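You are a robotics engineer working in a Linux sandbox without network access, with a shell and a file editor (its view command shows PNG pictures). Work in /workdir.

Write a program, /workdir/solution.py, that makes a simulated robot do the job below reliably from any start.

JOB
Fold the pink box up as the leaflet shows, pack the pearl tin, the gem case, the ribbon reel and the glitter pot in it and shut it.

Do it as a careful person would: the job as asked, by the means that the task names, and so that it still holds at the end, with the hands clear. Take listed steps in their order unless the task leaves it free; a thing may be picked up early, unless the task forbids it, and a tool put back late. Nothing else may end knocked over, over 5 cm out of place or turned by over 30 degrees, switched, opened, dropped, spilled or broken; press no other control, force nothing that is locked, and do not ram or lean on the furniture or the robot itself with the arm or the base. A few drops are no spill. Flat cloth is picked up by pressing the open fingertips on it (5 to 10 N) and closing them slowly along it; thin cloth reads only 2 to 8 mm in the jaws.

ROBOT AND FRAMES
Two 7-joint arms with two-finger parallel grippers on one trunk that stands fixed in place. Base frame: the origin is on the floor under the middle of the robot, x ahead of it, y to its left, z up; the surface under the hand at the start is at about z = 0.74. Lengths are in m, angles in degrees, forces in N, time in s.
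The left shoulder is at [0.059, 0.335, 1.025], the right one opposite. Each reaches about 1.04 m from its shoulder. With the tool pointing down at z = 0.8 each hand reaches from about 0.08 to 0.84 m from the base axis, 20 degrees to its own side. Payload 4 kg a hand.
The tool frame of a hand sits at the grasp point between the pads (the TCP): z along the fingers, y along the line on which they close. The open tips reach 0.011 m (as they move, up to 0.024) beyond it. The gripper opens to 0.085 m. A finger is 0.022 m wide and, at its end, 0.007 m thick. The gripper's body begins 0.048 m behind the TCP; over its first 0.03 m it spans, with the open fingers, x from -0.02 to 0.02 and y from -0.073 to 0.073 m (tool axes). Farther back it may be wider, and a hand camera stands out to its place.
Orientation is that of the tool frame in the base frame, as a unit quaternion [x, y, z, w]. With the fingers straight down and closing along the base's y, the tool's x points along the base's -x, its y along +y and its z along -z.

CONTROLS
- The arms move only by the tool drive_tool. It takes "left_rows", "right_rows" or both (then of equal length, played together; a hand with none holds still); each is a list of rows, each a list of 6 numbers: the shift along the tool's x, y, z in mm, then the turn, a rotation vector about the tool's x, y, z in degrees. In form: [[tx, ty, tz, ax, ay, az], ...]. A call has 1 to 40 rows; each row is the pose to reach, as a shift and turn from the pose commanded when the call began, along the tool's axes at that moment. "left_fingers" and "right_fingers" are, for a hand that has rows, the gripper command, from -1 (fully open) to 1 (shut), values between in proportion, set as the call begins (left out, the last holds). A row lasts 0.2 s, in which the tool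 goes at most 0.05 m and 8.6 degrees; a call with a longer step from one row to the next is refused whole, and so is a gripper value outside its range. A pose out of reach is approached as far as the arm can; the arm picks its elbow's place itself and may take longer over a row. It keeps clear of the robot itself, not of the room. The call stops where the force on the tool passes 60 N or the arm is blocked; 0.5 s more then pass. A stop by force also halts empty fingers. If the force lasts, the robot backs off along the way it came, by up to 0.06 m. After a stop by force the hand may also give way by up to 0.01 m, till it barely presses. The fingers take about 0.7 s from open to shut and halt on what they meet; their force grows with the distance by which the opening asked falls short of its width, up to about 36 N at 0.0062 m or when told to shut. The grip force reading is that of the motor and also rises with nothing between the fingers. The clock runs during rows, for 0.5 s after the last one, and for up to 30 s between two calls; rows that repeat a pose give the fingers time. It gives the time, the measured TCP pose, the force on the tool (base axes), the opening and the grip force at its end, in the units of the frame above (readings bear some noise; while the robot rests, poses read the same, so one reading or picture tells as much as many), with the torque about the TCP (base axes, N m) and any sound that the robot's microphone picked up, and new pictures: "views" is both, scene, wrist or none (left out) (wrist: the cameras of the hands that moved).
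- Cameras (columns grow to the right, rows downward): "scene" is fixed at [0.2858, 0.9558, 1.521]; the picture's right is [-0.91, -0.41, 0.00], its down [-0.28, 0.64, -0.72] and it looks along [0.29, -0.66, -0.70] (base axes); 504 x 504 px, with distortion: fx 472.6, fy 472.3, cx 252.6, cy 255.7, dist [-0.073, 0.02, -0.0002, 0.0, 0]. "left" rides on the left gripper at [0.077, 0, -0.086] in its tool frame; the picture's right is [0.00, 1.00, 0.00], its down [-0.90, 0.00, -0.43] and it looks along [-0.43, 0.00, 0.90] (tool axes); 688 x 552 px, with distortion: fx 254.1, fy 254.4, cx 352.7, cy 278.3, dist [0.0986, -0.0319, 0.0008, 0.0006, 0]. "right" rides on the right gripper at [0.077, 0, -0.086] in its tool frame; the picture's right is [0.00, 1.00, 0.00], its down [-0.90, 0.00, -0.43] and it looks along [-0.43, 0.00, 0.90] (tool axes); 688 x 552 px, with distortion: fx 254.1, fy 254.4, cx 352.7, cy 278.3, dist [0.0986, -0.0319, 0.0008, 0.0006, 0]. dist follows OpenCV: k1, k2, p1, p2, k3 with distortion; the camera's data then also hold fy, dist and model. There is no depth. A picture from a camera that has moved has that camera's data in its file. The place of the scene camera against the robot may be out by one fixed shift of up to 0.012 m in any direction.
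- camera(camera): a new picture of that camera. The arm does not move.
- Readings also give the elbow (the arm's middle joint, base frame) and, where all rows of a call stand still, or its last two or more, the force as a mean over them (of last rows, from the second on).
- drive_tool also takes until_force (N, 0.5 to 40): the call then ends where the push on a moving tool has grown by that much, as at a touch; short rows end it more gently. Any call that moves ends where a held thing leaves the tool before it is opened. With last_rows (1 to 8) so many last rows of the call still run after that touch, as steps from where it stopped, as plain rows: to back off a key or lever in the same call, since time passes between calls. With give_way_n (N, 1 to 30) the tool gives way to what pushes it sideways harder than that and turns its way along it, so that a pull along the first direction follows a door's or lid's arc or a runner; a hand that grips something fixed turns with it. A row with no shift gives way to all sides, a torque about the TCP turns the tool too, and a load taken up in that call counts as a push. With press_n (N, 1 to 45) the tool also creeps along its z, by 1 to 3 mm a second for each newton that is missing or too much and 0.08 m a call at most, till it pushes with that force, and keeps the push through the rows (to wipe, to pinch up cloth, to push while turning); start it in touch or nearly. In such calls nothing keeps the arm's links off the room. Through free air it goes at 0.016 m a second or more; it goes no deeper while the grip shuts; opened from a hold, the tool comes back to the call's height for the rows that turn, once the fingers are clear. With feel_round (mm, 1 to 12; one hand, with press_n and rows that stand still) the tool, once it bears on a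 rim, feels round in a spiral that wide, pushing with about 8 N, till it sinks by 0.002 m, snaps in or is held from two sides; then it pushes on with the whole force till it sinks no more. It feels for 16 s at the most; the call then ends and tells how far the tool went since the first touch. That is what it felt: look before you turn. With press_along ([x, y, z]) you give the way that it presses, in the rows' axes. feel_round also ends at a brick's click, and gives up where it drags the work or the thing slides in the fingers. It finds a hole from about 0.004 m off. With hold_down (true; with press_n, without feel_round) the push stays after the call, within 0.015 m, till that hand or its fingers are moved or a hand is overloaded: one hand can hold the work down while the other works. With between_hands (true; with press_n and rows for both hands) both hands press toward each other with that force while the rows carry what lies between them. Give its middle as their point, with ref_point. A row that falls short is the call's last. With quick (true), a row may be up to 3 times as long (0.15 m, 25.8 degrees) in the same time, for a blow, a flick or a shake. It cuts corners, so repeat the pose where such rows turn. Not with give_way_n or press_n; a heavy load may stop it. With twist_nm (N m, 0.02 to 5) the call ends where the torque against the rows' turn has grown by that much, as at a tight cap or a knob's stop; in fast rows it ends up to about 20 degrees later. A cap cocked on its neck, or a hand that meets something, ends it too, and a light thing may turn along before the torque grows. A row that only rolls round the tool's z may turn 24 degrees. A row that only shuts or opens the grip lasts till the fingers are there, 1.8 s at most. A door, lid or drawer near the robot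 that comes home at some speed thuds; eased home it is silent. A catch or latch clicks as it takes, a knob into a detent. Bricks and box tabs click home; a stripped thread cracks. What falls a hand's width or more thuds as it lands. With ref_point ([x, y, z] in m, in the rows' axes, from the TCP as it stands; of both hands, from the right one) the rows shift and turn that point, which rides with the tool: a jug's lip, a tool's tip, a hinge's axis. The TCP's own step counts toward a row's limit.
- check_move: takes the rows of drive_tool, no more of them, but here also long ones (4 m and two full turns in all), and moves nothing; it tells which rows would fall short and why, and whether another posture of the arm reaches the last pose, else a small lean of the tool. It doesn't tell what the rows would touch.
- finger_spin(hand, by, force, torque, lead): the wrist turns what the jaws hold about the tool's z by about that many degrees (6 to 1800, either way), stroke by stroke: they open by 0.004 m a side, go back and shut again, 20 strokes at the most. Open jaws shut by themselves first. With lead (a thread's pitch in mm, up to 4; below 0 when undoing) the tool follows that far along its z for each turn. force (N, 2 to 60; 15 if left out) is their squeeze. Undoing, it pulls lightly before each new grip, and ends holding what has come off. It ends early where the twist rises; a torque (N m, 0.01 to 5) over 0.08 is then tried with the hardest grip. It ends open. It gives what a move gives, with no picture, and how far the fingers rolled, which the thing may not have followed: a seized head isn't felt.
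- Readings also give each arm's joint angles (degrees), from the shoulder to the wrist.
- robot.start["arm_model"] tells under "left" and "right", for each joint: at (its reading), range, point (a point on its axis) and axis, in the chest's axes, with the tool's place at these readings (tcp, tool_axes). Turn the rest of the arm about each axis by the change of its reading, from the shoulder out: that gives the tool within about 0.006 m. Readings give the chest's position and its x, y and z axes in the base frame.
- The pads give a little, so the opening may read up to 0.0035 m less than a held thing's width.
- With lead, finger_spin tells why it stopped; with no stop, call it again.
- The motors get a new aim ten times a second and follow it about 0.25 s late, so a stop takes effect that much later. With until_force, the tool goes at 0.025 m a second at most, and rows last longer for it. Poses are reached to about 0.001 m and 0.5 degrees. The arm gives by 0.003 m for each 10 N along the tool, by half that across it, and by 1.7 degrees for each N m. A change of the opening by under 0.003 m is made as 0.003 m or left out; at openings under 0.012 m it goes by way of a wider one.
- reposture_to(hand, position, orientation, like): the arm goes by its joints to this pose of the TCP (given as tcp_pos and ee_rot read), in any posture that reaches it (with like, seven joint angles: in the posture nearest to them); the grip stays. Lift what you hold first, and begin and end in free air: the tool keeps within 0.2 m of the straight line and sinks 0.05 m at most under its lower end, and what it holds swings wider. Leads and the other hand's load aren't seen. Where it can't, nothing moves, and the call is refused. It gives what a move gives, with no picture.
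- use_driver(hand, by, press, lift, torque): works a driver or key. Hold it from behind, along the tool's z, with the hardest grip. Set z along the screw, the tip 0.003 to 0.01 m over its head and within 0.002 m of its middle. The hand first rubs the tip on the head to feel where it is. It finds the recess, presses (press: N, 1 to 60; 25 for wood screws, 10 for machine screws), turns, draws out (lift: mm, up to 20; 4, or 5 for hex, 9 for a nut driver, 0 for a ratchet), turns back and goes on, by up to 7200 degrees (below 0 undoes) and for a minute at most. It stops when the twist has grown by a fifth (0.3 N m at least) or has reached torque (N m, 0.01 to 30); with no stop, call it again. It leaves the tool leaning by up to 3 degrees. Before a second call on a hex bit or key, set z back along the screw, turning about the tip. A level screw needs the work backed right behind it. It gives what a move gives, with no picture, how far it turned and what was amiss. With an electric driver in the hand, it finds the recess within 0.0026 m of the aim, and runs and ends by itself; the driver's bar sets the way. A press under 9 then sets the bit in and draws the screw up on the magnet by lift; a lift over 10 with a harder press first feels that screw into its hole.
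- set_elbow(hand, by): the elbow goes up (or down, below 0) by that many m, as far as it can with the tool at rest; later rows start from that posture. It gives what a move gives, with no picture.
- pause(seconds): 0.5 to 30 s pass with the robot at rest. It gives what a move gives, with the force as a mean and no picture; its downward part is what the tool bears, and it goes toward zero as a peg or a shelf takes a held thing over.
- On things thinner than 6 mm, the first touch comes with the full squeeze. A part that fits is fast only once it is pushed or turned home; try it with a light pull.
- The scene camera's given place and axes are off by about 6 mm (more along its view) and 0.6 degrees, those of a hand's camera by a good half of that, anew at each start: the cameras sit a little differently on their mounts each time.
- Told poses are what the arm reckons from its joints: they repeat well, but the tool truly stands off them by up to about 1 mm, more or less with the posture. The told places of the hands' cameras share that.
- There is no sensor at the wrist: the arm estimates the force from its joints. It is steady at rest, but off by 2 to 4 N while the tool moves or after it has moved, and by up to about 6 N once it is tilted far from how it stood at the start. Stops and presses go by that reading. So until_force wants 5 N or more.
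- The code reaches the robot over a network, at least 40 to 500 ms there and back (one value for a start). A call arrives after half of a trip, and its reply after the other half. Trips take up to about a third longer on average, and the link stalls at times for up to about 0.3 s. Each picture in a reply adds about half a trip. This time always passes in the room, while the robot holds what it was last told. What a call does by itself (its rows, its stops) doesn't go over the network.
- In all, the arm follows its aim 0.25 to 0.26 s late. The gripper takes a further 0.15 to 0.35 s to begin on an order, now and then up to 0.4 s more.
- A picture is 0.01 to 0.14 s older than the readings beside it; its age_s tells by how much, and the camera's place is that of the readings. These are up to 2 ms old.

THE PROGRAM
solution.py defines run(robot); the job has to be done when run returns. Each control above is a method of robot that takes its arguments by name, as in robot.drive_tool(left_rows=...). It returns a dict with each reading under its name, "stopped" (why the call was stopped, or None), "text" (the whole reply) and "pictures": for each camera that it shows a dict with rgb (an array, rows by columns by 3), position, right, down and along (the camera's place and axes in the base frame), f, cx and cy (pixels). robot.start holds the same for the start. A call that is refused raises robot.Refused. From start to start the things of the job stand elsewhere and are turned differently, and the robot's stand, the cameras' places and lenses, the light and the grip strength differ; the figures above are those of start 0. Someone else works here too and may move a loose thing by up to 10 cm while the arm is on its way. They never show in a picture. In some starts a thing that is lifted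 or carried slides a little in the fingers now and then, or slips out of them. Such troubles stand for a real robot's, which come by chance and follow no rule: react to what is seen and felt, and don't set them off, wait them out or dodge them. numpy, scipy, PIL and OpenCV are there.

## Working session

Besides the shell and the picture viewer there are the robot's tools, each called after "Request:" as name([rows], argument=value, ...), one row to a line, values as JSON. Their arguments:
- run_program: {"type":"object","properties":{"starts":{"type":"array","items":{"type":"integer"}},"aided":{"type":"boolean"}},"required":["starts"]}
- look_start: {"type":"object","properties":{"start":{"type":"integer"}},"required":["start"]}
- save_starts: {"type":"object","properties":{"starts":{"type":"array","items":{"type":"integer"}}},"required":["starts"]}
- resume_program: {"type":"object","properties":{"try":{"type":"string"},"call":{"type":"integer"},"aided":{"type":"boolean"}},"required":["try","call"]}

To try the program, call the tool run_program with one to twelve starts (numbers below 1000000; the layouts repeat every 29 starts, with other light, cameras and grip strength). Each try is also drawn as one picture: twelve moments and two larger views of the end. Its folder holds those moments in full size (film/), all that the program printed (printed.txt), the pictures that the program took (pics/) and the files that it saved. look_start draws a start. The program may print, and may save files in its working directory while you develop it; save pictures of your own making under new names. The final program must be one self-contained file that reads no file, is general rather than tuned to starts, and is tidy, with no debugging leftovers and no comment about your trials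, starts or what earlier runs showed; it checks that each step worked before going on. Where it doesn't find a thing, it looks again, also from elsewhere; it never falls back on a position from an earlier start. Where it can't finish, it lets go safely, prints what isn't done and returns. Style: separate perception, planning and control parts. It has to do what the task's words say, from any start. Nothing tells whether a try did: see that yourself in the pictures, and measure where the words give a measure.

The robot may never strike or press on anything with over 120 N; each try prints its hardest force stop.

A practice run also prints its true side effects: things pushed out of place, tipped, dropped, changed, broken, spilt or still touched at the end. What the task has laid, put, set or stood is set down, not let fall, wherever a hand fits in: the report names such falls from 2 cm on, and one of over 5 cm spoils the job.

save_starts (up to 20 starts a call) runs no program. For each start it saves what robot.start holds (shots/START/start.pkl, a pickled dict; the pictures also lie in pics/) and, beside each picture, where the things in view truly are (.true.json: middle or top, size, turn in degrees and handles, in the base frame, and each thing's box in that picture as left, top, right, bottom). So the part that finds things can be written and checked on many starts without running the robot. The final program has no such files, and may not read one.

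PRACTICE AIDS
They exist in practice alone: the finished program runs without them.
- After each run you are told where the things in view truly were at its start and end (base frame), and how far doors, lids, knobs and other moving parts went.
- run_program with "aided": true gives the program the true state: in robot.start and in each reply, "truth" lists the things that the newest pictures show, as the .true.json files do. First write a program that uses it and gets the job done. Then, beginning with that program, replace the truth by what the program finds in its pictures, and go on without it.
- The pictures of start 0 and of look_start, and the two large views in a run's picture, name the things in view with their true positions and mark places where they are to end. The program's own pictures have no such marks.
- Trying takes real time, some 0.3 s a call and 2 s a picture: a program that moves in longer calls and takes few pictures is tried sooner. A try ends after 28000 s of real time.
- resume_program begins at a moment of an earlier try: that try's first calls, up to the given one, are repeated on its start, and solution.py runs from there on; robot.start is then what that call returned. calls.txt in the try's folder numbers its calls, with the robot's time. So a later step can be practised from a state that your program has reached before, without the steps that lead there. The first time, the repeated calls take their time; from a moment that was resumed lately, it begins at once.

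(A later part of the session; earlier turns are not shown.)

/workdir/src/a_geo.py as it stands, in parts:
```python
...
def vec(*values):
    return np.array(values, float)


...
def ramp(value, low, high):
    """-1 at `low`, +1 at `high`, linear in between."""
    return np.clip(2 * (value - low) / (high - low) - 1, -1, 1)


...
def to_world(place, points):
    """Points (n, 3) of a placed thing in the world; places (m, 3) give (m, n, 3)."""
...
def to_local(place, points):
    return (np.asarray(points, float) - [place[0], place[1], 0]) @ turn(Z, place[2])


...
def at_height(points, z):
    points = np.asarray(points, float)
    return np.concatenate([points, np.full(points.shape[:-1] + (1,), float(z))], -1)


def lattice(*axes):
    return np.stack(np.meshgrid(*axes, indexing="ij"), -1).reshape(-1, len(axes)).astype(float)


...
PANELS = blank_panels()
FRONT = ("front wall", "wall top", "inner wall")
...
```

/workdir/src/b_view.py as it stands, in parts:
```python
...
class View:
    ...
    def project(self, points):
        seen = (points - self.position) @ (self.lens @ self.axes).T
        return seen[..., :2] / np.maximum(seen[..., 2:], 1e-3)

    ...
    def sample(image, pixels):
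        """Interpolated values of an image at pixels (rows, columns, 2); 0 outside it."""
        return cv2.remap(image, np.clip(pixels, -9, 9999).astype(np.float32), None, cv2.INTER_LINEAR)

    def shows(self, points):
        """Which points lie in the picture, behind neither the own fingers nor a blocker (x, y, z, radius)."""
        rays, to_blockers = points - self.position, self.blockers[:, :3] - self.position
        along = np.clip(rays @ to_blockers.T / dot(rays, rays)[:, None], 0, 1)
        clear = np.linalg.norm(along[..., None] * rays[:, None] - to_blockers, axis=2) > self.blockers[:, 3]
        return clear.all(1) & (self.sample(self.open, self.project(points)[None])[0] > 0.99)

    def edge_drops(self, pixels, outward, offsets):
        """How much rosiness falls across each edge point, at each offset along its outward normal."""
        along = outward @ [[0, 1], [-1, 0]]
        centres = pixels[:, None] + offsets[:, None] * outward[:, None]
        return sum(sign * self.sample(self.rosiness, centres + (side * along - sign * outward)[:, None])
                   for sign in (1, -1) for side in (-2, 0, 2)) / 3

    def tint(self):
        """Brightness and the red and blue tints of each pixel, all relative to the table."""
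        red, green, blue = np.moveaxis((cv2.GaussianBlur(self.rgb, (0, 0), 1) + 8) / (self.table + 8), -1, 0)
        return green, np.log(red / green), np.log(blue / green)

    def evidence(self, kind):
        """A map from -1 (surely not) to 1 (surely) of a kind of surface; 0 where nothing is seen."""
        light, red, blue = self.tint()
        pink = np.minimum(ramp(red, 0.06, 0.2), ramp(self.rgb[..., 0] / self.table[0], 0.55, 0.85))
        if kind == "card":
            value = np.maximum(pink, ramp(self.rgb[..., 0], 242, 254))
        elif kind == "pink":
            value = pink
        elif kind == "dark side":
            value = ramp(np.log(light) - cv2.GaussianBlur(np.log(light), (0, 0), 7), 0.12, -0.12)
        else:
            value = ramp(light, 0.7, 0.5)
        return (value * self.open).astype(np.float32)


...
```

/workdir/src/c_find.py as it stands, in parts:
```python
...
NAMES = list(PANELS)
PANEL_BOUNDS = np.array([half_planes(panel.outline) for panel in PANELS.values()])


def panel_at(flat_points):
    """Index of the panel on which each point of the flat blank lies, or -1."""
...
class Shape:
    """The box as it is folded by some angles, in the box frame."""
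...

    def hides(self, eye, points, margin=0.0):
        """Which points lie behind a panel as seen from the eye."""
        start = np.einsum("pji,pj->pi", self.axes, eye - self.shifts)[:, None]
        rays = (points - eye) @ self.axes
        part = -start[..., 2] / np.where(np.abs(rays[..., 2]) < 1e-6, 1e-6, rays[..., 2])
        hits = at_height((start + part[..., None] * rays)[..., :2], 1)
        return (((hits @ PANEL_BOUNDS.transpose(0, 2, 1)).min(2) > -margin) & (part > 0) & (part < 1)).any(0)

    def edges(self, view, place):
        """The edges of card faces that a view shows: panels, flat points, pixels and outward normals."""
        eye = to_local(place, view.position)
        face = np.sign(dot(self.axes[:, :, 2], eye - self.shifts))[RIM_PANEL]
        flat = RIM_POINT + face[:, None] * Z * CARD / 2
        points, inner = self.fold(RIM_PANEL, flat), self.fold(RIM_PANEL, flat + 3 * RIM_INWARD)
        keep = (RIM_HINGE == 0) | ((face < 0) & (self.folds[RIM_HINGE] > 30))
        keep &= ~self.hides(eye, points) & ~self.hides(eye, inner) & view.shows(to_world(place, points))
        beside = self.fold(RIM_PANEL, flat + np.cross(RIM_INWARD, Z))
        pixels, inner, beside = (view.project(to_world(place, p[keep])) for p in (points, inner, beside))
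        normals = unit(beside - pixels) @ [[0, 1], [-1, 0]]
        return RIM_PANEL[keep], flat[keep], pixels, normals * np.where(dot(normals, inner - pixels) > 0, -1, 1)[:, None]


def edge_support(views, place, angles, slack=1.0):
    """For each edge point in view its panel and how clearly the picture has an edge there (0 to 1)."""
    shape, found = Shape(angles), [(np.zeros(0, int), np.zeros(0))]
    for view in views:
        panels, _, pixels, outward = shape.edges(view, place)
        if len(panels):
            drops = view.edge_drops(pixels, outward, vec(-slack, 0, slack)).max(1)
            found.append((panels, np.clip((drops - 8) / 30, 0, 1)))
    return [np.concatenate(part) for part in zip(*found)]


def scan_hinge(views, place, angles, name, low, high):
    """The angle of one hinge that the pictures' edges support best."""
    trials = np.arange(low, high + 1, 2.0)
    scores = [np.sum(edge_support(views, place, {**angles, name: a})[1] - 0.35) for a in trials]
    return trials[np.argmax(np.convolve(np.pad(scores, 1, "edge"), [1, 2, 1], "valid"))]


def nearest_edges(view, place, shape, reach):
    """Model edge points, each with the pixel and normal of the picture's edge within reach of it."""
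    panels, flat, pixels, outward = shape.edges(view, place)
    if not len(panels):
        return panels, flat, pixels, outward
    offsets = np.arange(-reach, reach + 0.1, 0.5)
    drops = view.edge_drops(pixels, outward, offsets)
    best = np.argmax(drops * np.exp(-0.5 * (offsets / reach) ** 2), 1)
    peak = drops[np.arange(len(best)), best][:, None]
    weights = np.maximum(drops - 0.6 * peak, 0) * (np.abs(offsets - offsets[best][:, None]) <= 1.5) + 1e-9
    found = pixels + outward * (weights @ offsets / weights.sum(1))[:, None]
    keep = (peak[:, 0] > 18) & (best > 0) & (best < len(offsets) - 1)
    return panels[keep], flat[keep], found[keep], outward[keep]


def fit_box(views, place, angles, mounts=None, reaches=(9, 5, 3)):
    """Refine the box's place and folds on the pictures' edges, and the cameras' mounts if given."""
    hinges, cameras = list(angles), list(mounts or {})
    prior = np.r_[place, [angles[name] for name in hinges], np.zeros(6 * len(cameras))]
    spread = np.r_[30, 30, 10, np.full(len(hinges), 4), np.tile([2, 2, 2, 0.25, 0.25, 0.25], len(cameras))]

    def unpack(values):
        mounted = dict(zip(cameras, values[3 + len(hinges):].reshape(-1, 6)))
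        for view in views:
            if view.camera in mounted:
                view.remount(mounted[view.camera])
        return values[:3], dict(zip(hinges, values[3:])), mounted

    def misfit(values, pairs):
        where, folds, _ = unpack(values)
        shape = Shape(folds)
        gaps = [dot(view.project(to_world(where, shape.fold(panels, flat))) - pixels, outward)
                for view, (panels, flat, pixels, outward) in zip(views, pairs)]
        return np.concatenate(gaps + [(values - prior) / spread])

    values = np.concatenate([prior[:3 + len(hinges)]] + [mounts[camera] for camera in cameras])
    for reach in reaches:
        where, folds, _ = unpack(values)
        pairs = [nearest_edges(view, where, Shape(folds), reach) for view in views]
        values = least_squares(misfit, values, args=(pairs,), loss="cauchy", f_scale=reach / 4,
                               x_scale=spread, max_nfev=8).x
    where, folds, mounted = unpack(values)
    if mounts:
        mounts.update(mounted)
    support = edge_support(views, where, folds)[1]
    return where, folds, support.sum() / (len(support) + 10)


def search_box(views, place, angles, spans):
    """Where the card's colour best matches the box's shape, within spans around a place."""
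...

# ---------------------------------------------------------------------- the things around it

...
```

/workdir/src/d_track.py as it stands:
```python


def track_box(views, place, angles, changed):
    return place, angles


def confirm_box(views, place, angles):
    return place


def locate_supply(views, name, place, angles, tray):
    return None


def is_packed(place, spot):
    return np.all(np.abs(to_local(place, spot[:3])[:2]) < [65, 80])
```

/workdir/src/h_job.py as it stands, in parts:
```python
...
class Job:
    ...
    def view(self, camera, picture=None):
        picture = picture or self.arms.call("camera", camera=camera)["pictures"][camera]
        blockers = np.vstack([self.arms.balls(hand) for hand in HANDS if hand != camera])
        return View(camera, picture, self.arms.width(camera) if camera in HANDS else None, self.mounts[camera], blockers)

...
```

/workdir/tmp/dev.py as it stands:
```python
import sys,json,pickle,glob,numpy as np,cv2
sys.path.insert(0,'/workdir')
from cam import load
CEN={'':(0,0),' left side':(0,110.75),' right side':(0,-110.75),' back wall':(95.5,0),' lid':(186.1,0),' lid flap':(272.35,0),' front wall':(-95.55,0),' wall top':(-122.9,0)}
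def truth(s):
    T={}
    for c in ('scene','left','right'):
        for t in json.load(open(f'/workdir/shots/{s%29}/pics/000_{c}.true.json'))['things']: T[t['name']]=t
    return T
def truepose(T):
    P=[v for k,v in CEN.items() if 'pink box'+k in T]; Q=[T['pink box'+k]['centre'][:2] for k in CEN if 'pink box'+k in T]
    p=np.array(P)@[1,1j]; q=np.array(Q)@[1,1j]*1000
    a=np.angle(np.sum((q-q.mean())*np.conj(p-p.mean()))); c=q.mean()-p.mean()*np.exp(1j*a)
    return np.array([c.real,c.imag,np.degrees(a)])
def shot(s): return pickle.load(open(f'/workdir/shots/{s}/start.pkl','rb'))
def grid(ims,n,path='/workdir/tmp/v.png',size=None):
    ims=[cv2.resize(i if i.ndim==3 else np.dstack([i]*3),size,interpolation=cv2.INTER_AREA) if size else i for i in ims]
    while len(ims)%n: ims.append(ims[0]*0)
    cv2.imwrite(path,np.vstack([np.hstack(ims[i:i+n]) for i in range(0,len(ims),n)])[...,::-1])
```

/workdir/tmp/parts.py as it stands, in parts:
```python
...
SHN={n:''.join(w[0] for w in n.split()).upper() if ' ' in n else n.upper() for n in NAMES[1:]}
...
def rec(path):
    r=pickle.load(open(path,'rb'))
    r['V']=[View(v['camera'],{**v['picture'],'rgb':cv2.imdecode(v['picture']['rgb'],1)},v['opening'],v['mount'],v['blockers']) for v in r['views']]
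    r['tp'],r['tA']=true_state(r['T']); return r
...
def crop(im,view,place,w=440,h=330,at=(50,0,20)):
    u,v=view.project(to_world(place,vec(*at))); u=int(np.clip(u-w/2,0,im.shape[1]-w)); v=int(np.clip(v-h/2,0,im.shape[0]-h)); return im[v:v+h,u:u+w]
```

View /workdir/tmp/v.png

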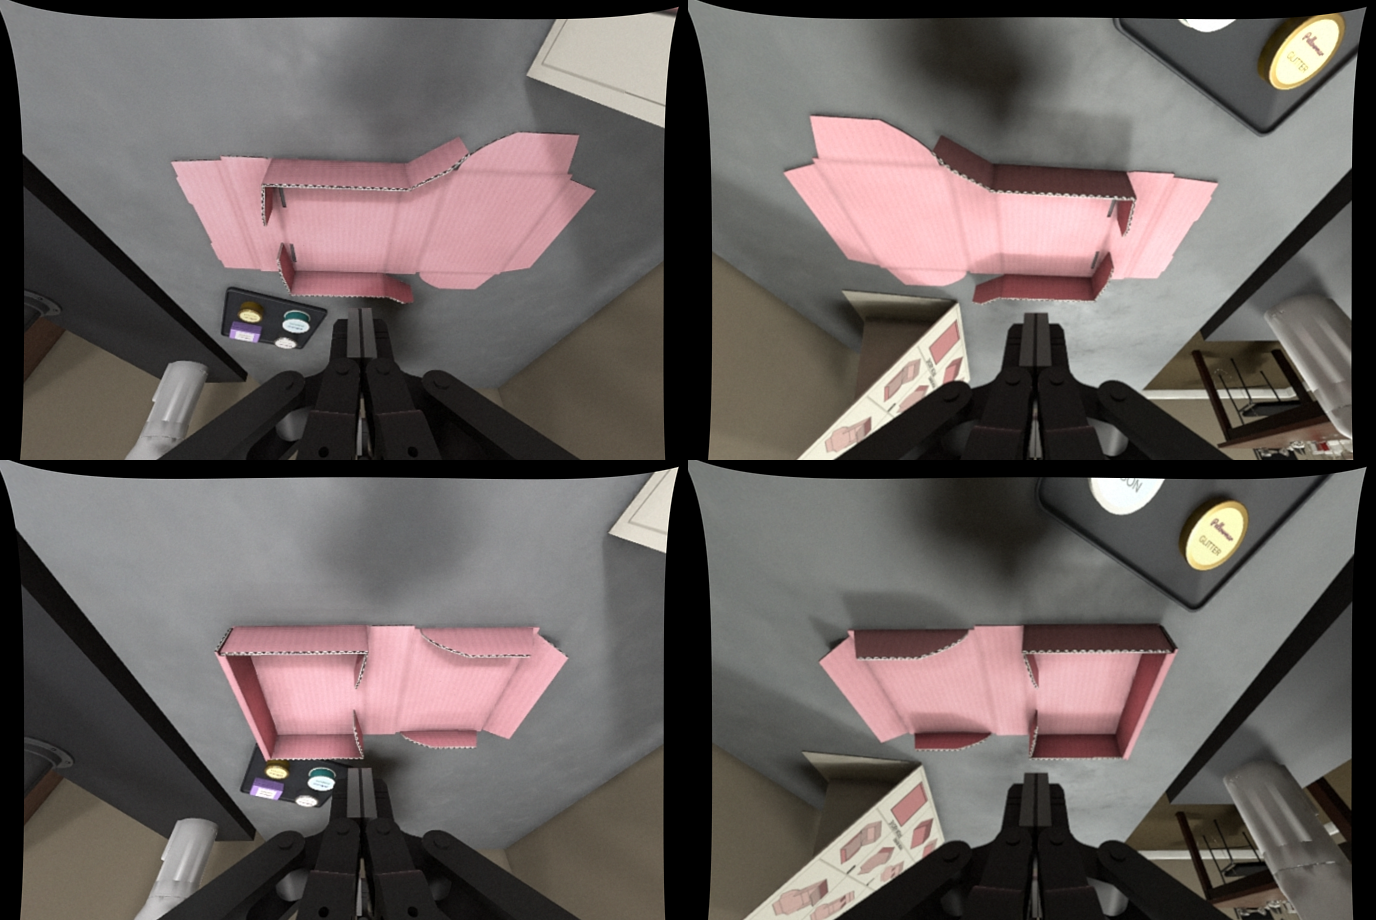

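```bash
cd /workdir && cat > tmp/t_tex.py <<'E'
exec(open('/workdir/tmp/parts.py').read())
ims=[]
for a in sys.argv[1:]:
    s,n=a.split(':'); f=glob.glob(f'runs/*{s}/rec{int(n):03d}_*.pkl')[-1]; r=rec(f)
    for v in r['V']:
        rgb=np.clip(v.rgb,0,255).astype(np.uint8); R=rgb[...,0]
        t=cv2.morphologyEx(R,cv2.MORPH_BLACKHAT,np.ones((5,5),np.uint8)).astype(np.float32)
        t=cv2.GaussianBlur(t,(0,0),1.2)
        ims+= [crop(rgb,v,r['tp'],330,230,(10,0,20)),crop(np.dstack([np.clip(t*6,0,255).astype(np.uint8)]*3),v,r['tp'],330,230,(10,0,20))]
grid(ims,4)
E
python3 tmp/t_tex.py 059_start9:11 059_start2:25 059_start25:11 059_start14:17 059_start7:9
```

```text
(no output)
```

View /workdir/tmp/v.png

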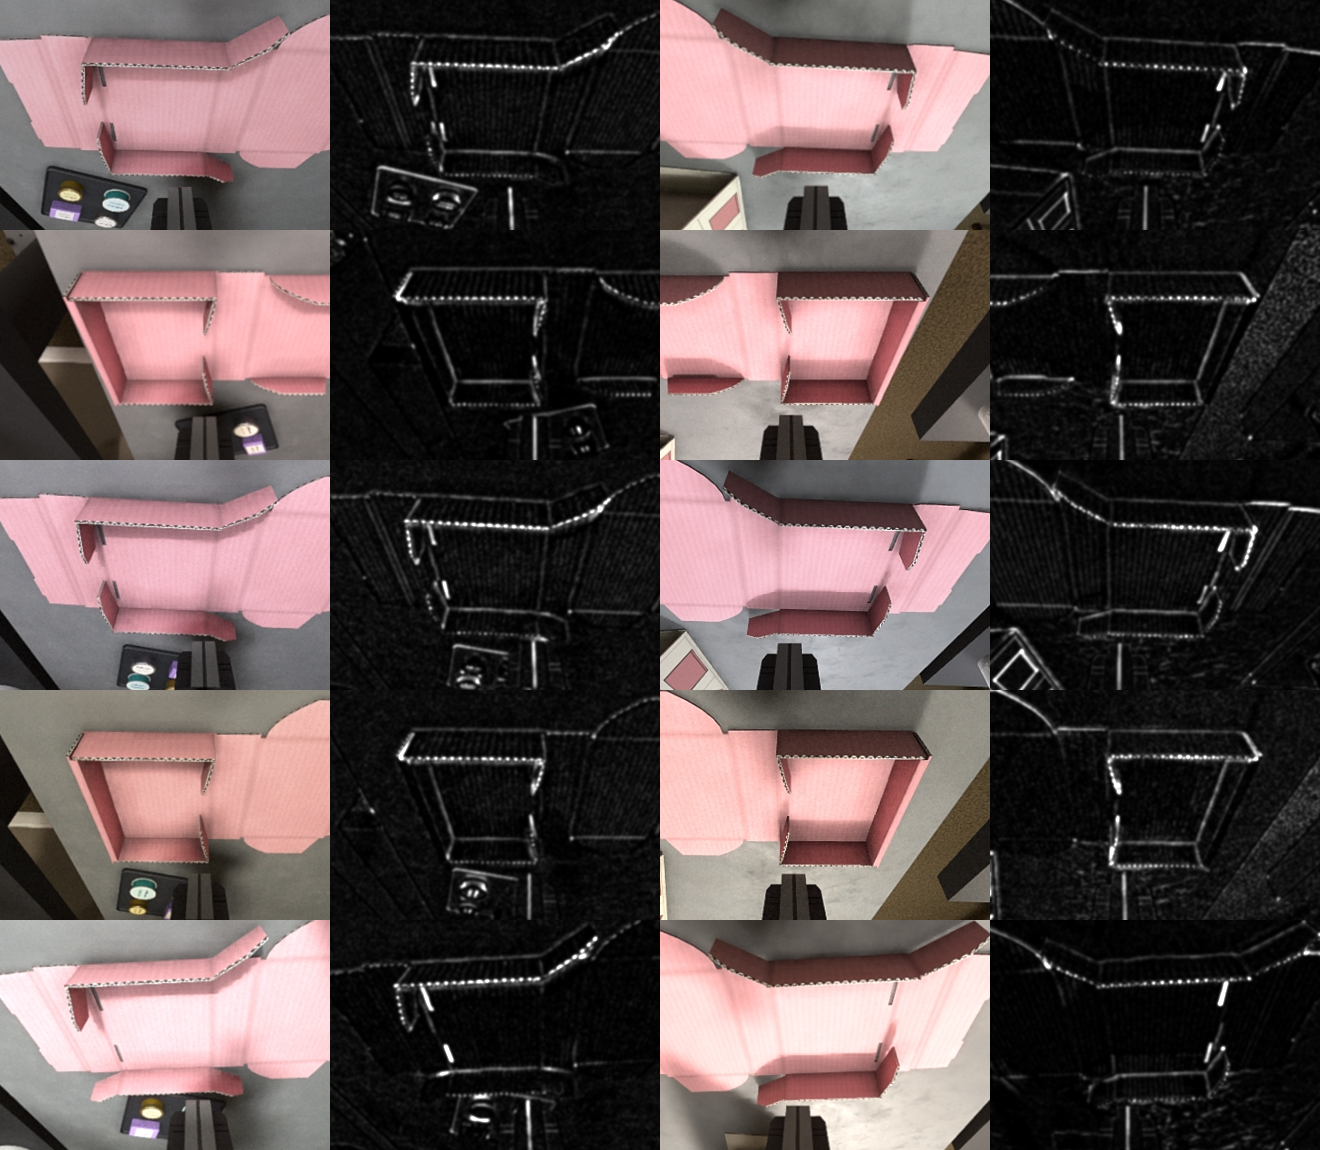

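```bash
cd /workdir && cat > tmp/t_reg.py <<'E'
exec(open('/workdir/tmp/parts.py').read())
import time
PB=PANEL_BOUNDS.astype(np.float32)
def first_hit(shape,eye,points):
    start=np.einsum("pji,pj->pi",shape.axes,eye-shape.shifts)[:,None].astype(np.float32)
    rays=(points-eye).astype(np.float32)@shape.axes.astype(np.float32)
    part=-start[...,2]/np.where(np.abs(rays[...,2])<1e-6,1e-6,rays[...,2])
    hits=start+part[...,None]*rays; hits[...,2]=1
    inside=((PB@hits.transpose(0,2,1)).min(1)>-0.5)&(part>0)&(part<1)
    return np.where(inside.any(0),np.where(inside,part,2).argmin(0),-1)
class Tones:
    def __init__(s,view,place,step=4):
        g=at_height(lattice(np.arange(-230,380,step),np.arange(-200,200,step)),0)
        w=to_world(place,g); ok=view.shows(w); s.points=g[ok]; px=view.project(w[ok])[None]
        light,red,blue=(view.sample(m.astype(np.float32),px)[0] for m in view.tint())
        R=view.sample(view.rgb,px)[0][:,0]
        s.card=np.maximum(np.minimum(ramp(red,0.06,0.2),ramp(blue,-0.12,-0.04)),ramp(R,242,254))/2+.5
        s.light=np.log(light); s.eye=to_local(place,view.position); s.px=px[0]
    def costs(s,shape):
        L=first_hit(shape,s.eye,s.points); cost=s.card.copy()
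        for k in np.unique(L[L>=0]):
            m=L==k; cost[m]=np.maximum(1-s.card[m],0.7*np.minimum(np.abs(s.light[m]-np.median(s.light[m]))/0.35,1))
        return cost
if __name__=='__main__':
 for s in sys.argv[1:]:
  prev=None
  for f in sorted(glob.glob(f'runs/059_start{s}/rec*_look.pkl')):
    r=rec(f)
    ch=[n for n in r['changed'] if n in PANELS]
    if len(ch)==1:
      n=ch[0]; out=''
      for tag,rr in (('pos',r),('neg',prev)):
        p,A,q=fit_box(rr['V'],rr['tp'],dict(rr['tA'])); t=time.time()
        TT=[Tones(v,p) for v in rr['V']]
        trials=np.arange(-40,131,4.0)
        sc=np.array([-sum(T.costs(Shape({**A,n:a})).sum() for T in TT) for a in trials])
        i=sc.argmax(); far=np.abs(trials-trials[i])>17
        out+=' | %s true %4.0f best %4.0f'%(tag,rr['tA'][n],trials[i])+' margin %4.0f at %4.0f'%(sc[i]-sc[far].max(),trials[far][sc[far].argmax()])+(' <<<<' if abs(trials[i]-rr['tA'][n])>6 else '')
      print(s,f[-12:-9],'%4s'%SHN[n],out,'%.1fs'%(time.time()-t))
    prev=r
E
python3 tmp/t_reg.py 9 2 25 7
```

```text
9 003   LS  | pos true   92 best   96 margin  242 at   76 | neg true    0 best    0 margin  418 at   20 0.8s
9 005   RS  | pos true   91 best   92 margin  342 at   72 | neg true    0 best    4 margin  457 at   24 0.9s
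9 009  LFE  | pos true   78 best   80 margin   46 at  128 | neg true  -32 best  -32 margin  128 at  -12 1.0s
9 011  RFE  | pos true   81 best   84 margin   51 at  128 | neg true  -29 best  -28 margin  132 at   -8 0.8s
9 015  LBE  | pos true  102 best  112 margin   27 at   92 <<<< | neg true  -32 best  -32 margin   92 at  -12 0.8s
9 017  RBE  | pos true  103 best  108 margin    6 at  128 | neg true  -28 best  -24 margin  140 at    4 0.7s
9 021   LW  | pos true  102 best  104 margin   50 at  124 | neg true    0 best    4 margin  162 at   24 0.6s
9 023   RW  | pos true  102 best  104 margin  132 at   84 | neg true    0 best    4 margin  130 at   24 0.7s
9 025 FLAP  | pos true   50 best   48 margin   89 at   28 | neg true    0 best    4 margin  169 at   24 0.7s
9 027   BW  | pos true   41 best   40 margin 2189 at   20 | neg true   -0 best    0 margin 4127 at   20 0.7s
2 003   LS  | pos true   87 best   96 margin  154 at  116 <<<< | neg true   -0 best    0 margin  220 at   20 0.7s
2 007   RS  | pos true   91 best   92 margin  369 at   72 | neg true    0 best    4 margin  430 at   24 0.8s
2 009  LFE  | pos true   79 best   84 margin   57 at  128 | neg true  -13 best  -12 margin   98 at    8 0.8s
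2 011  RFE  | pos true   81 best   84 margin   76 at  104 | neg true  -29 best  -28 margin  140 at   -8 0.7s
2 015  LBE  | pos true  102 best  124 margin   10 at  104 <<<< | neg true  -13 best  -12 margin   46 at    8 0.7s
2 017  RBE  | pos true  103 best  108 margin    5 at  128 | neg true  -29 best  -28 margin  111 at   -8 1.2s
2 021   LW  | pos true  102 best  108 margin   67 at  128 <<<< | neg true    0 best    0 margin  129 at   20 0.8s
2 023   RW  | pos true  102 best  104 margin  137 at  124 | neg true    0 best    0 margin  126 at   20 0.7s
2 025 FLAP  | pos true   50 best   52 margin   75 at   32 | neg true    0 best    0 margin  161 at   84 0.8s
2 027   BW  | pos true   42 best   44 margin 2071 at   24 | neg true   -0 best    4 margin 4010 at   24 0.8s
25 003   LS  | pos true   90 best   92 margin  227 at   72 | neg true    0 best    0 margin  157 at   20 0.7s
25 007   RS  | pos true   91 best   92 margin  367 at   72 | neg true    0 best    4 margin  474 at   24 0.8s
25 009  LFE  | pos true   82 best   84 margin   55 at  128 | neg true  -25 best  -24 margin  135 at   -4 0.8s
25 011  RFE  | pos true   81 best   84 margin   79 at  128 | neg true  -28 best  -24 margin  159 at   -4 0.8s
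25 015  LBE  | pos true  103 best  112 margin   15 at   88 <<<< | neg true  -25 best  -24 margin   75 at   -4 0.7s
25 017  RBE  | pos true  102 best  128 margin    5 at  104 <<<< | neg true  -27 best  -24 margin  114 at    4 0.8s
25 021   LW  | pos true  102 best  108 margin   69 at  128 <<<< | neg true    0 best    4 margin  145 at   24 0.7s
25 023   RW  | pos true  102 best  104 margin  152 at   84 | neg true    0 best    0 margin  123 at   20 0.8s
25 025 FLAP  | pos true   49 best   48 margin   73 at   28 | neg true    0 best    4 margin  174 at   84 0.7s
25 027   BW  | pos true   39 best   36 margin 1886 at   56 | neg true   -0 best    4 margin 3712 at  -16 0.7s
7 003   RS  | pos true   91 best   92 margin  335 at   72 | neg true    0 best    0 margin  375 at   20 0.7s
7 005   LS  | pos true   92 best   96 margin  277 at   76 | neg true    0 best    0 margin  379 at   20 0.8s
7 009  LFE  | pos true   79 best   80 margin   52 at  100 | neg true  -32 best  -32 margin  150 at  -12 0.7s
7 013  RFE  | pos true   49 best   56 margin   47 at   76 <<<< | neg true  -27 best  -28 margin  127 at   -8 0.7s
7 015  RFE  | pos true   77 best   80 margin   70 at  100 | neg true   49 best   56 margin   47 at   76 <<<< 0.7s
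```

```bash
cd /workdir && cat > tmp/t_show.py <<'E'
exec(open('/workdir/tmp/parts.py').read())
ims=[]
for a in sys.argv[2:]:
    s,n=a.split(':'); f=glob.glob(f'runs/*{s}/rec{int(n):03d}_*.pkl')[-1]; r=rec(f); print(f,r.get('name'))
    for v in r['V']: ims.append(np.clip(v.rgb,0,255).astype(np.uint8)[:460])
grid(ims,int(sys.argv[1]))
E
ls runs/059_start2/*supply* runs/059_start25/*supply*; python3 tmp/t_show.py 2 059_start9:28 059_start9:33 059_start2:28 059_start2:35 059_start25:30 059_start25:35
```

```text
runs/059_start2/rec028_supply.pkl
runs/059_start2/rec029_supply.pkl
runs/059_start2/rec030_supply.pkl
runs/059_start2/rec031_supply.pkl
runs/059_start2/rec032_supply.pkl
runs/059_start2/rec033_supply.pkl
runs/059_start2/rec034_supply.pkl
runs/059_start2/rec035_supply.pkl
runs/059_start25/rec028_supply.pkl
runs/059_start25/rec029_supply.pkl
runs/059_start25/rec030_supply.pkl
runs/059_start25/rec031_supply.pkl
runs/059_start25/rec032_supply.pkl
runs/059_start25/rec033_supply.pkl
runs/059_start25/rec034_supply.pkl
runs/059_start25/rec035_supply.pkl
runs/059_start9/rec028_supply.pkl pearl tin
runs/059_start9/rec033_supply.pkl ribbon reel
runs/059_start2/rec028_supply.pkl pearl tin
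runs/059_start2/rec035_supply.pkl glitter pot
runs/059_start25/rec030_supply.pkl gem case
runs/059_start25/rec035_supply.pkl glitter pot
```

View /workdir/tmp/v.png

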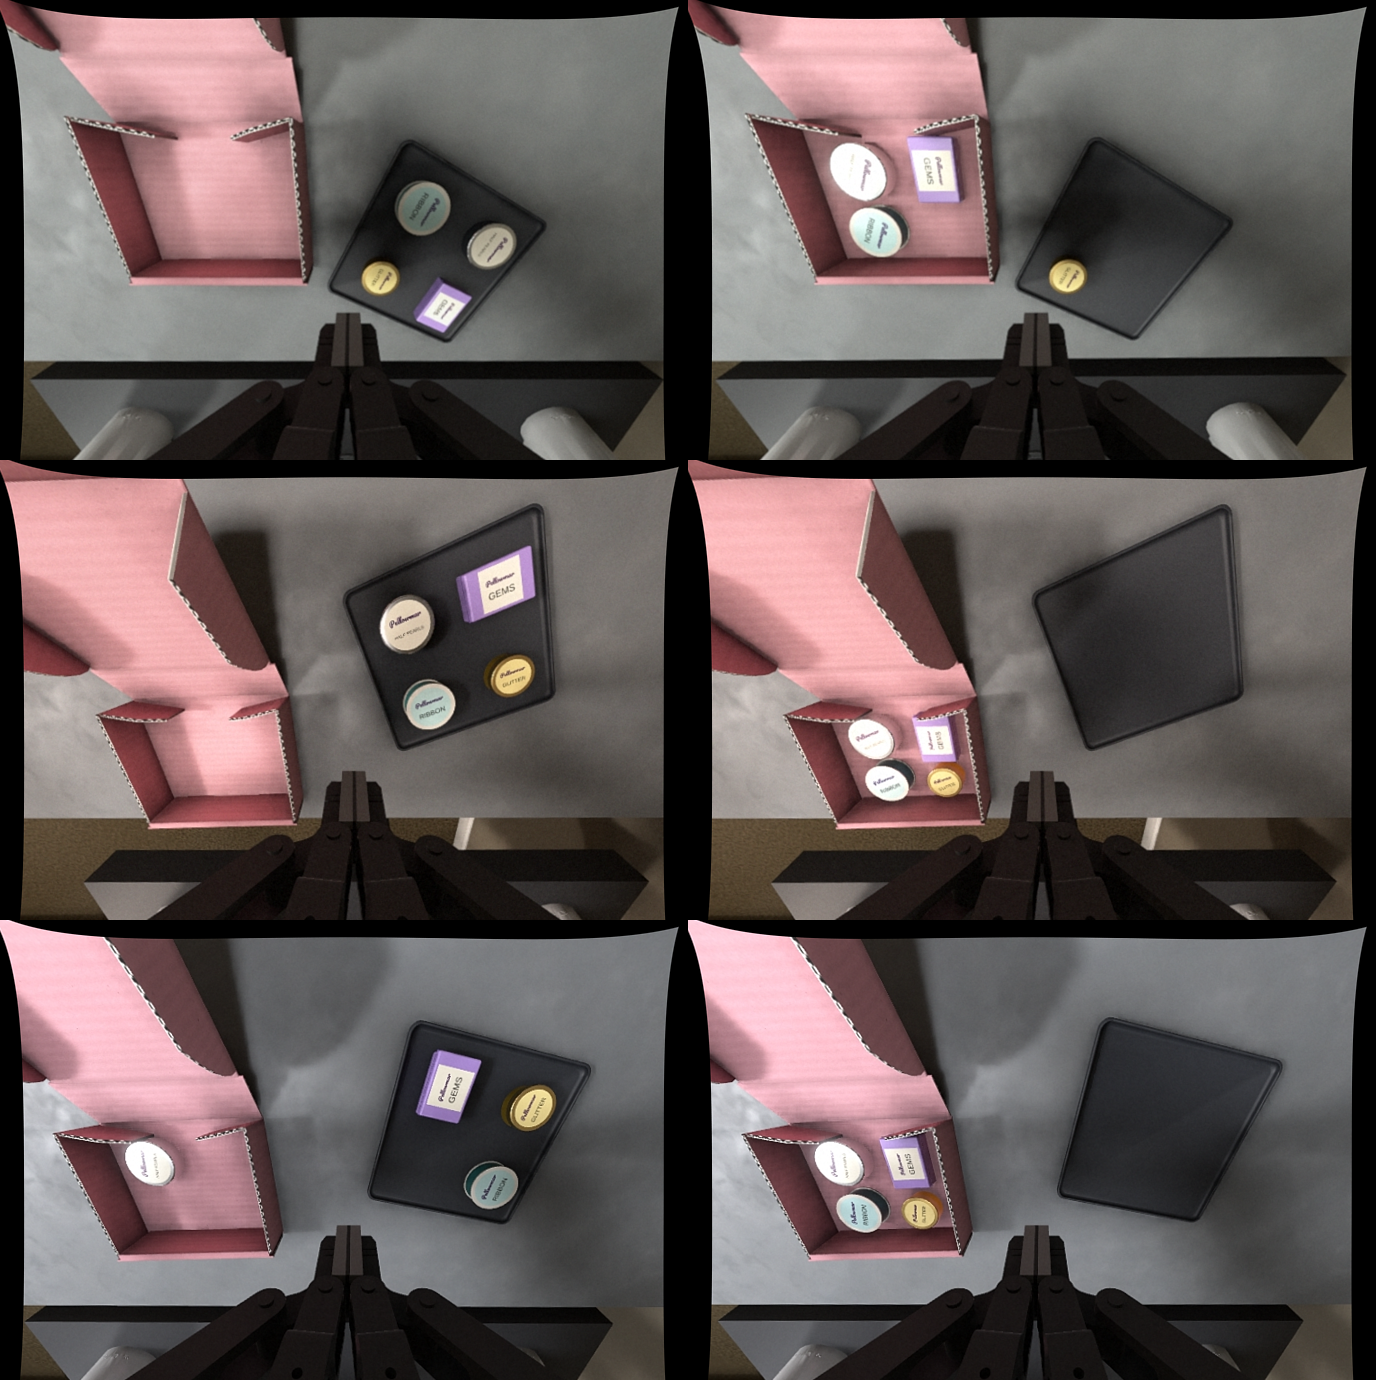

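```bash
cd /workdir && python3 - <<'E'
import re
p='src/c_find.py'; s=open(p).read()
a=s.index('    def hides(self'); b=s.index('    def edges(self')
s=s[:a]+'''    def first_panel(self, eye, points, margin=0.0):
        """Index of the first panel on the line from the eye to each point, or -1."""
        start = np.einsum("pji,pj->pi", self.axes, eye - self.shifts)[:, :, None].astype(np.float32)
        rays = self.axes.transpose(0, 2, 1).astype(np.float32) @ (points - eye).T.astype(np.float32)
        part = -start[:, 2] / np.where(np.abs(rays[:, 2]) < 1e-6, 1e-6, rays[:, 2])
        hits = start + part[:, None] * rays
        hits[:, 2] = 1
        inside = ((PANEL_BOUNDS @ hits).min(1) > -margin) & (part > 0) & (part < 1)
        return np.where(inside.any(0), np.where(inside, part, 1).argmin(0), -1)

    def hides(self, eye, points, margin=0.0):
        return self.first_panel(eye, points, margin) >= 0

'''+s[b:]
s=s.replace('for panel in PANELS.values()])\n\n\ndef panel_at','for panel in PANELS.values()], np.float32)\n\n\ndef panel_at')
a=s.index('def scan_hinge'); b=s.index('def nearest_edges')
s=s[:a]+s[b:]
a=s.index('def edge_support'); b=s.index('def nearest_edges')
s=s[:a]+'''def edge_support(views, place, angles):
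    """The share of the model's edges at which the pictures have an edge."""
    shape, found = Shape(angles), [np.zeros(10)]
    for view in views:
        _, _, pixels, outward = shape.edges(view, place)
        if len(pixels):
            found.append(np.clip((view.edge_drops(pixels, outward, vec(-1, 0, 1)).max(1) - 8) / 30, 0, 1))
    return np.concatenate(found).mean()


'''+s[b:]
s=s.replace('''    support = edge_support(views, where, folds)[1]
    return where, folds, support.sum() / (len(support) + 10)
''','''    return where, folds, edge_support(views, where, folds)
''')
s=s.replace('''def fit_box(views, place, angles, mounts=None, reaches=(9, 5, 3)):
    """Refine the box's place and folds on the pictures' edges, and the cameras' mounts if given."""
    hinges, cameras = list(angles), list(mounts or {})''','''def fit_box(views, place, angles, mounts=None):
    """Refine the box's place and folds on the pictures' edges, and the cameras' mounts if given."""
    hinges, cameras = [name for name in angles if name in PANELS and name not in FRONT[1:]], list(mounts or {})''')
s=s.replace("return values[:3], dict(zip(hinges, values[3:])), mounted","return values[:3], {**angles, **dict(zip(hinges, values[3:]))}, mounted")
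s=s.replace("for reach in reaches:","for reach in (9, 5, 3):")
a=s.index('# ---------------------------------------------------------------------- the things around it')
s=s[:a]+'''class Tones:
    """What views show along sight lines to the table around the box: card or not, and how light."""

    def __init__(self, views, place):
        grid = to_world(place, at_height(lattice(np.arange(-260, 400, 4.5), np.arange(-230, 230, 4.5)), 0))
        self.samples = []
        for view in views:
            points = grid[view.shows(grid)]
            if len(points):
                card, light = (view.sample(image, view.project(points)[None])[0]
                               for image in (view.evidence("any card"), np.log(view.tint()[0])))
                self.samples.append((view.position, points, (card + 1) / 2, light))

    def mismatch(self, place, angles):
        """The count of sight lines that belie the box's outline or the even shade of each panel."""
        shape, total = Shape(angles), 0
        for eye, points, card, light in self.samples:
            panels = shape.first_panel(to_local(place, eye), to_local(place, points), 0.5)
            total += card[panels < 0].sum()
            for index in np.unique(panels[panels >= 0]):
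                on = panels == index
                total += np.maximum(1 - card[on], np.minimum(2 * np.abs(light[on] - np.median(light[on])), 0.7)).sum()
        return total

    def scan(self, place, angles, usual):
        """Set the hinges one by one to the angles that fit best, the usual ones where it makes no odds."""
        for name, expected in usual.items():
            for span, step in ((180, 10), (8, 2)):
                trials = angles.get(name, 0) + np.arange(-span, span + 1, step)
                trials = trials[(trials >= (-45 if "ear" in name else -2)) & (trials < 135)]
                costs = [self.mismatch(place, {**angles, name: a}) + min(abs(a - expected), 20) for a in trials]
                angles = {**angles, name: trials[np.argmin(costs)]}
        return angles


def best_place(views, tones, place, guesses):
    """The box's place, be it the last known one or one nearby, with its folds as in one of the guesses."""
    fits = [(fit_box(views, start, angles)[0], angles)
            for angles in guesses for start in (place, search_box(views, place, angles, (120, 120, 32)))]
    return min(fits, key=lambda fit: tones.mismatch(*fit))[0]


def track_box(views, place, angles, usual):
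    """The box's place and folds after work that usually leaves some hinges at the given angles."""
    tones, guesses = Tones(views, place), [{**angles, **usual}] + [angles] * bool(usual)
    place = best_place(views, tones, place, guesses)
    angles = min((tones.scan(place, guess, usual) for guess in guesses), key=partial(tones.mismatch, place))
    place, fitted, quality = fit_box(views, place, angles)
    return place, {**angles, **{name: fitted[name] for name in usual if "ear" not in name}}, quality


def has_moved(views, place, angles):
    tones = Tones(views, place)
    now = best_place(views, tones, place, [angles])
    corners = at_height(PANELS["base"].outline, 0)
    return (np.abs(to_world(now, corners) - to_world(place, corners)).max() > 5
            and tones.mismatch(now, angles) < 0.9 * tones.mismatch(place, angles))


'''+s[a:]
open(p,'w').write(s)
p='src/b_view.py'; s=open(p).read()
s=s.replace('''        elif kind == "pink":''','''        elif kind == "any card":
            value = np.maximum(np.minimum(ramp(red, 0.06, 0.2), ramp(blue, -0.12, -0.04)), ramp(self.rgb[..., 0], 242, 254))
        elif kind == "pink":''')
s=s.replace("np.moveaxis((cv2.GaussianBlur(self.rgb, (0, 0), 1) + 8) / (self.table + 8), -1, 0)","np.moveaxis((cv2.GaussianBlur(self.rgb, (0, 0), 1) + 8) / np.float32(self.table + 8), -1, 0)")
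open(p,'w').write(s)
open('src/d_track.py','w').write('''

def locate_supply(views, name, place, angles, tray):
    return None


def is_packed(place, spot):
    return np.all(np.abs(to_local(place, spot[:3])[:2]) < [65, 80])
''')
E
cat > tmp/t_track.py <<'E'
exec(open('/workdir/tmp/parts.py').read())
import time
rng=np.random.default_rng(0)
def usual(r):
    u={n:v[0] if isinstance(v,tuple) else v for n,v in r['changed'].items() if n in PANELS}
    for n in list(u):
        if 'side' in n: u.update({n.replace('side',e+' ear'):-18 for e in('front','back')})
    return dict(sorted(u.items(),key=lambda k:NAMES.index(k[0])))
for s in sys.argv[1:]:
  prev=None
  for f in sorted(glob.glob(f'runs/{s}/rec*_look.pkl')):
    r=rec(f); u=usual(r); out=''
    for tag,rr in (('pos',r),('neg',prev)):
        if rr is None or (tag=='neg' and not u): continue
        t=time.time()
        start=r['place'] if tag=='pos' else rr['tp']+np.r_[rng.uniform(-70,70,2),rng.uniform(-20,20)]
        p,A,q=track_box(rr['V'],start,{n:a for n,a in r['angles'].items()},u)
        out+=f" | {tag} {np.round(p-rr['tp'],1)} q{q:.2f} "+' '.join(f"{SHN[n]} {A[n]:.0f}/{rr['tA'][n]:.0f}"+('<<<' if abs(A[n]-rr['tA'][n])>7 else '') for n in u)
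    print(f[-12:-9],out,'%.1fs'%(time.time()-t),flush=True); prev=r
E
(python3 tmp/t_track.py 059_start9 > tmp/o1 2>&1 &  python3 tmp/t_track.py 059_start2 > tmp/o2 2>&1; wait); cat tmp/o1 tmp/o2
```

```text
001  | pos [-0.4 -1.3  0. ] q0.96  0.5s
003  | pos [ 0.2 -1.1  0.1] q0.93 LS 91/92 LFE -30/-32 LBE -28/-32 | neg [-0.3 -1.3  0. ] q0.96 LS -1/0 LFE 0/-0 LBE 0/0 2.4s
005  | pos [ 0.3 -0.6  0.1] q0.80 RS 91/91 RFE -26/-29 RBE -26/-29 | neg [ 0.5 -1.1  0.1] q0.93 RS 0/0 RFE -2/0 RBE 0/0 2.3s
007  | pos [ 0.2 -0.8 -0.2] q0.79  1.0s
009  | pos [ 0.1 -1.6 -0. ] q0.75 LFE 81/78 | neg [ 0.3 -0.8 -0.2] q0.79 LFE -30/-32 2.1s
011  | pos [ 0.2 -1.1 -0.1] q0.73 RFE 83/81 | neg [ 0.2 -1.6 -0. ] q0.75 RFE -31/-29 2.1s
013  | pos [ 0.7 -1.6 -0.2] q0.71 FW 89/89 WT 84/83 IW 90/96 | neg [ 0.3 -1.1 -0.2] q0.73 FW 0/0 WT 1/1 IW 0/-0 2.5s
015  | pos [ 0.7 -1.2 -0. ] q0.70 LBE 106/102 | neg [ 0.5 -1.6 -0.2] q0.72 LBE -32/-32 1.9s
017  | pos [ 0.1 -1.2 -0.3] q0.69 RBE 106/103 | neg [ 0.8 -1.2 -0. ] q0.70 RBE -28/-28 1.6s
019  | pos [ 0.5 -1.5  0.1] q0.68  0.7s
021  | pos [-0.2 -0.8  0.1] q0.67 LW 100/102 | neg [ 0.5 -1.4  0.1] q0.68 LW -0/0 2.2s
023  | pos [-0.3 -0.8  0.3] q0.62 RW 99/102 | neg [-0.2 -0.8  0.1] q0.67 RW -0/0 2.2s
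025  | pos [ 0.2 -1.2  0.2] q0.62 FLAP 45/50 | neg [-0.3 -0.8  0.3] q0.62 FLAP 2/0 2.0s
027  | pos [ 0.5 -0.6 -0.1] q0.61 BW 40/41 | neg [ 0.3 -1.2  0.2] q0.61 BW -0/-0 1.8s
036  | pos [ 0.8 -0.8 -0. ] q0.61  1.1s
038  | pos [ 0.6 -1.1 -0.3] q0.77 BW 88/88 LID 94/94 FLAP 86/86 | neg [ 0.8 -0.8 -0. ] q0.61 BW 39/40 LID 2/-0 FLAP 47/50 2.5s
001  | pos [ 0.1  0.6 -0.1] q0.97  0.4s
Traceback (most recent call last):
  File "/workdir/tmp/t_track.py", line 18, in <module>
    out+=f" | {tag} {np.round(p-rr['tp'],1)} q{q:.2f} "+' '.join(f"{SHN[n]} {A[n]:.0f}/{rr['tA'][n]:.0f}"+('<<<' if abs(A[n]-rr['tA'][n])>7 else '') for n in u)
                                                        ~~~~~~~~^^^^^^^^^^^^^^^^^^^^^^^^^^^^^^^^^^^^^^^^^^^^^^^^^^^^^^^^^^^^^^^^^^^^^^^^^^^^^^^^^^^^^^^^^^^^^^^^
  File "/workdir/tmp/t_track.py", line 18, in <genexpr>
    out+=f" | {tag} {np.round(p-rr['tp'],1)} q{q:.2f} "+' '.join(f"{SHN[n]} {A[n]:.0f}/{rr['tA'][n]:.0f}"+('<<<' if abs(A[n]-rr['tA'][n])>7 else '') for n in u)
                                                                                        ~~~~~~~~^^^
KeyError: 'left back ear'
```

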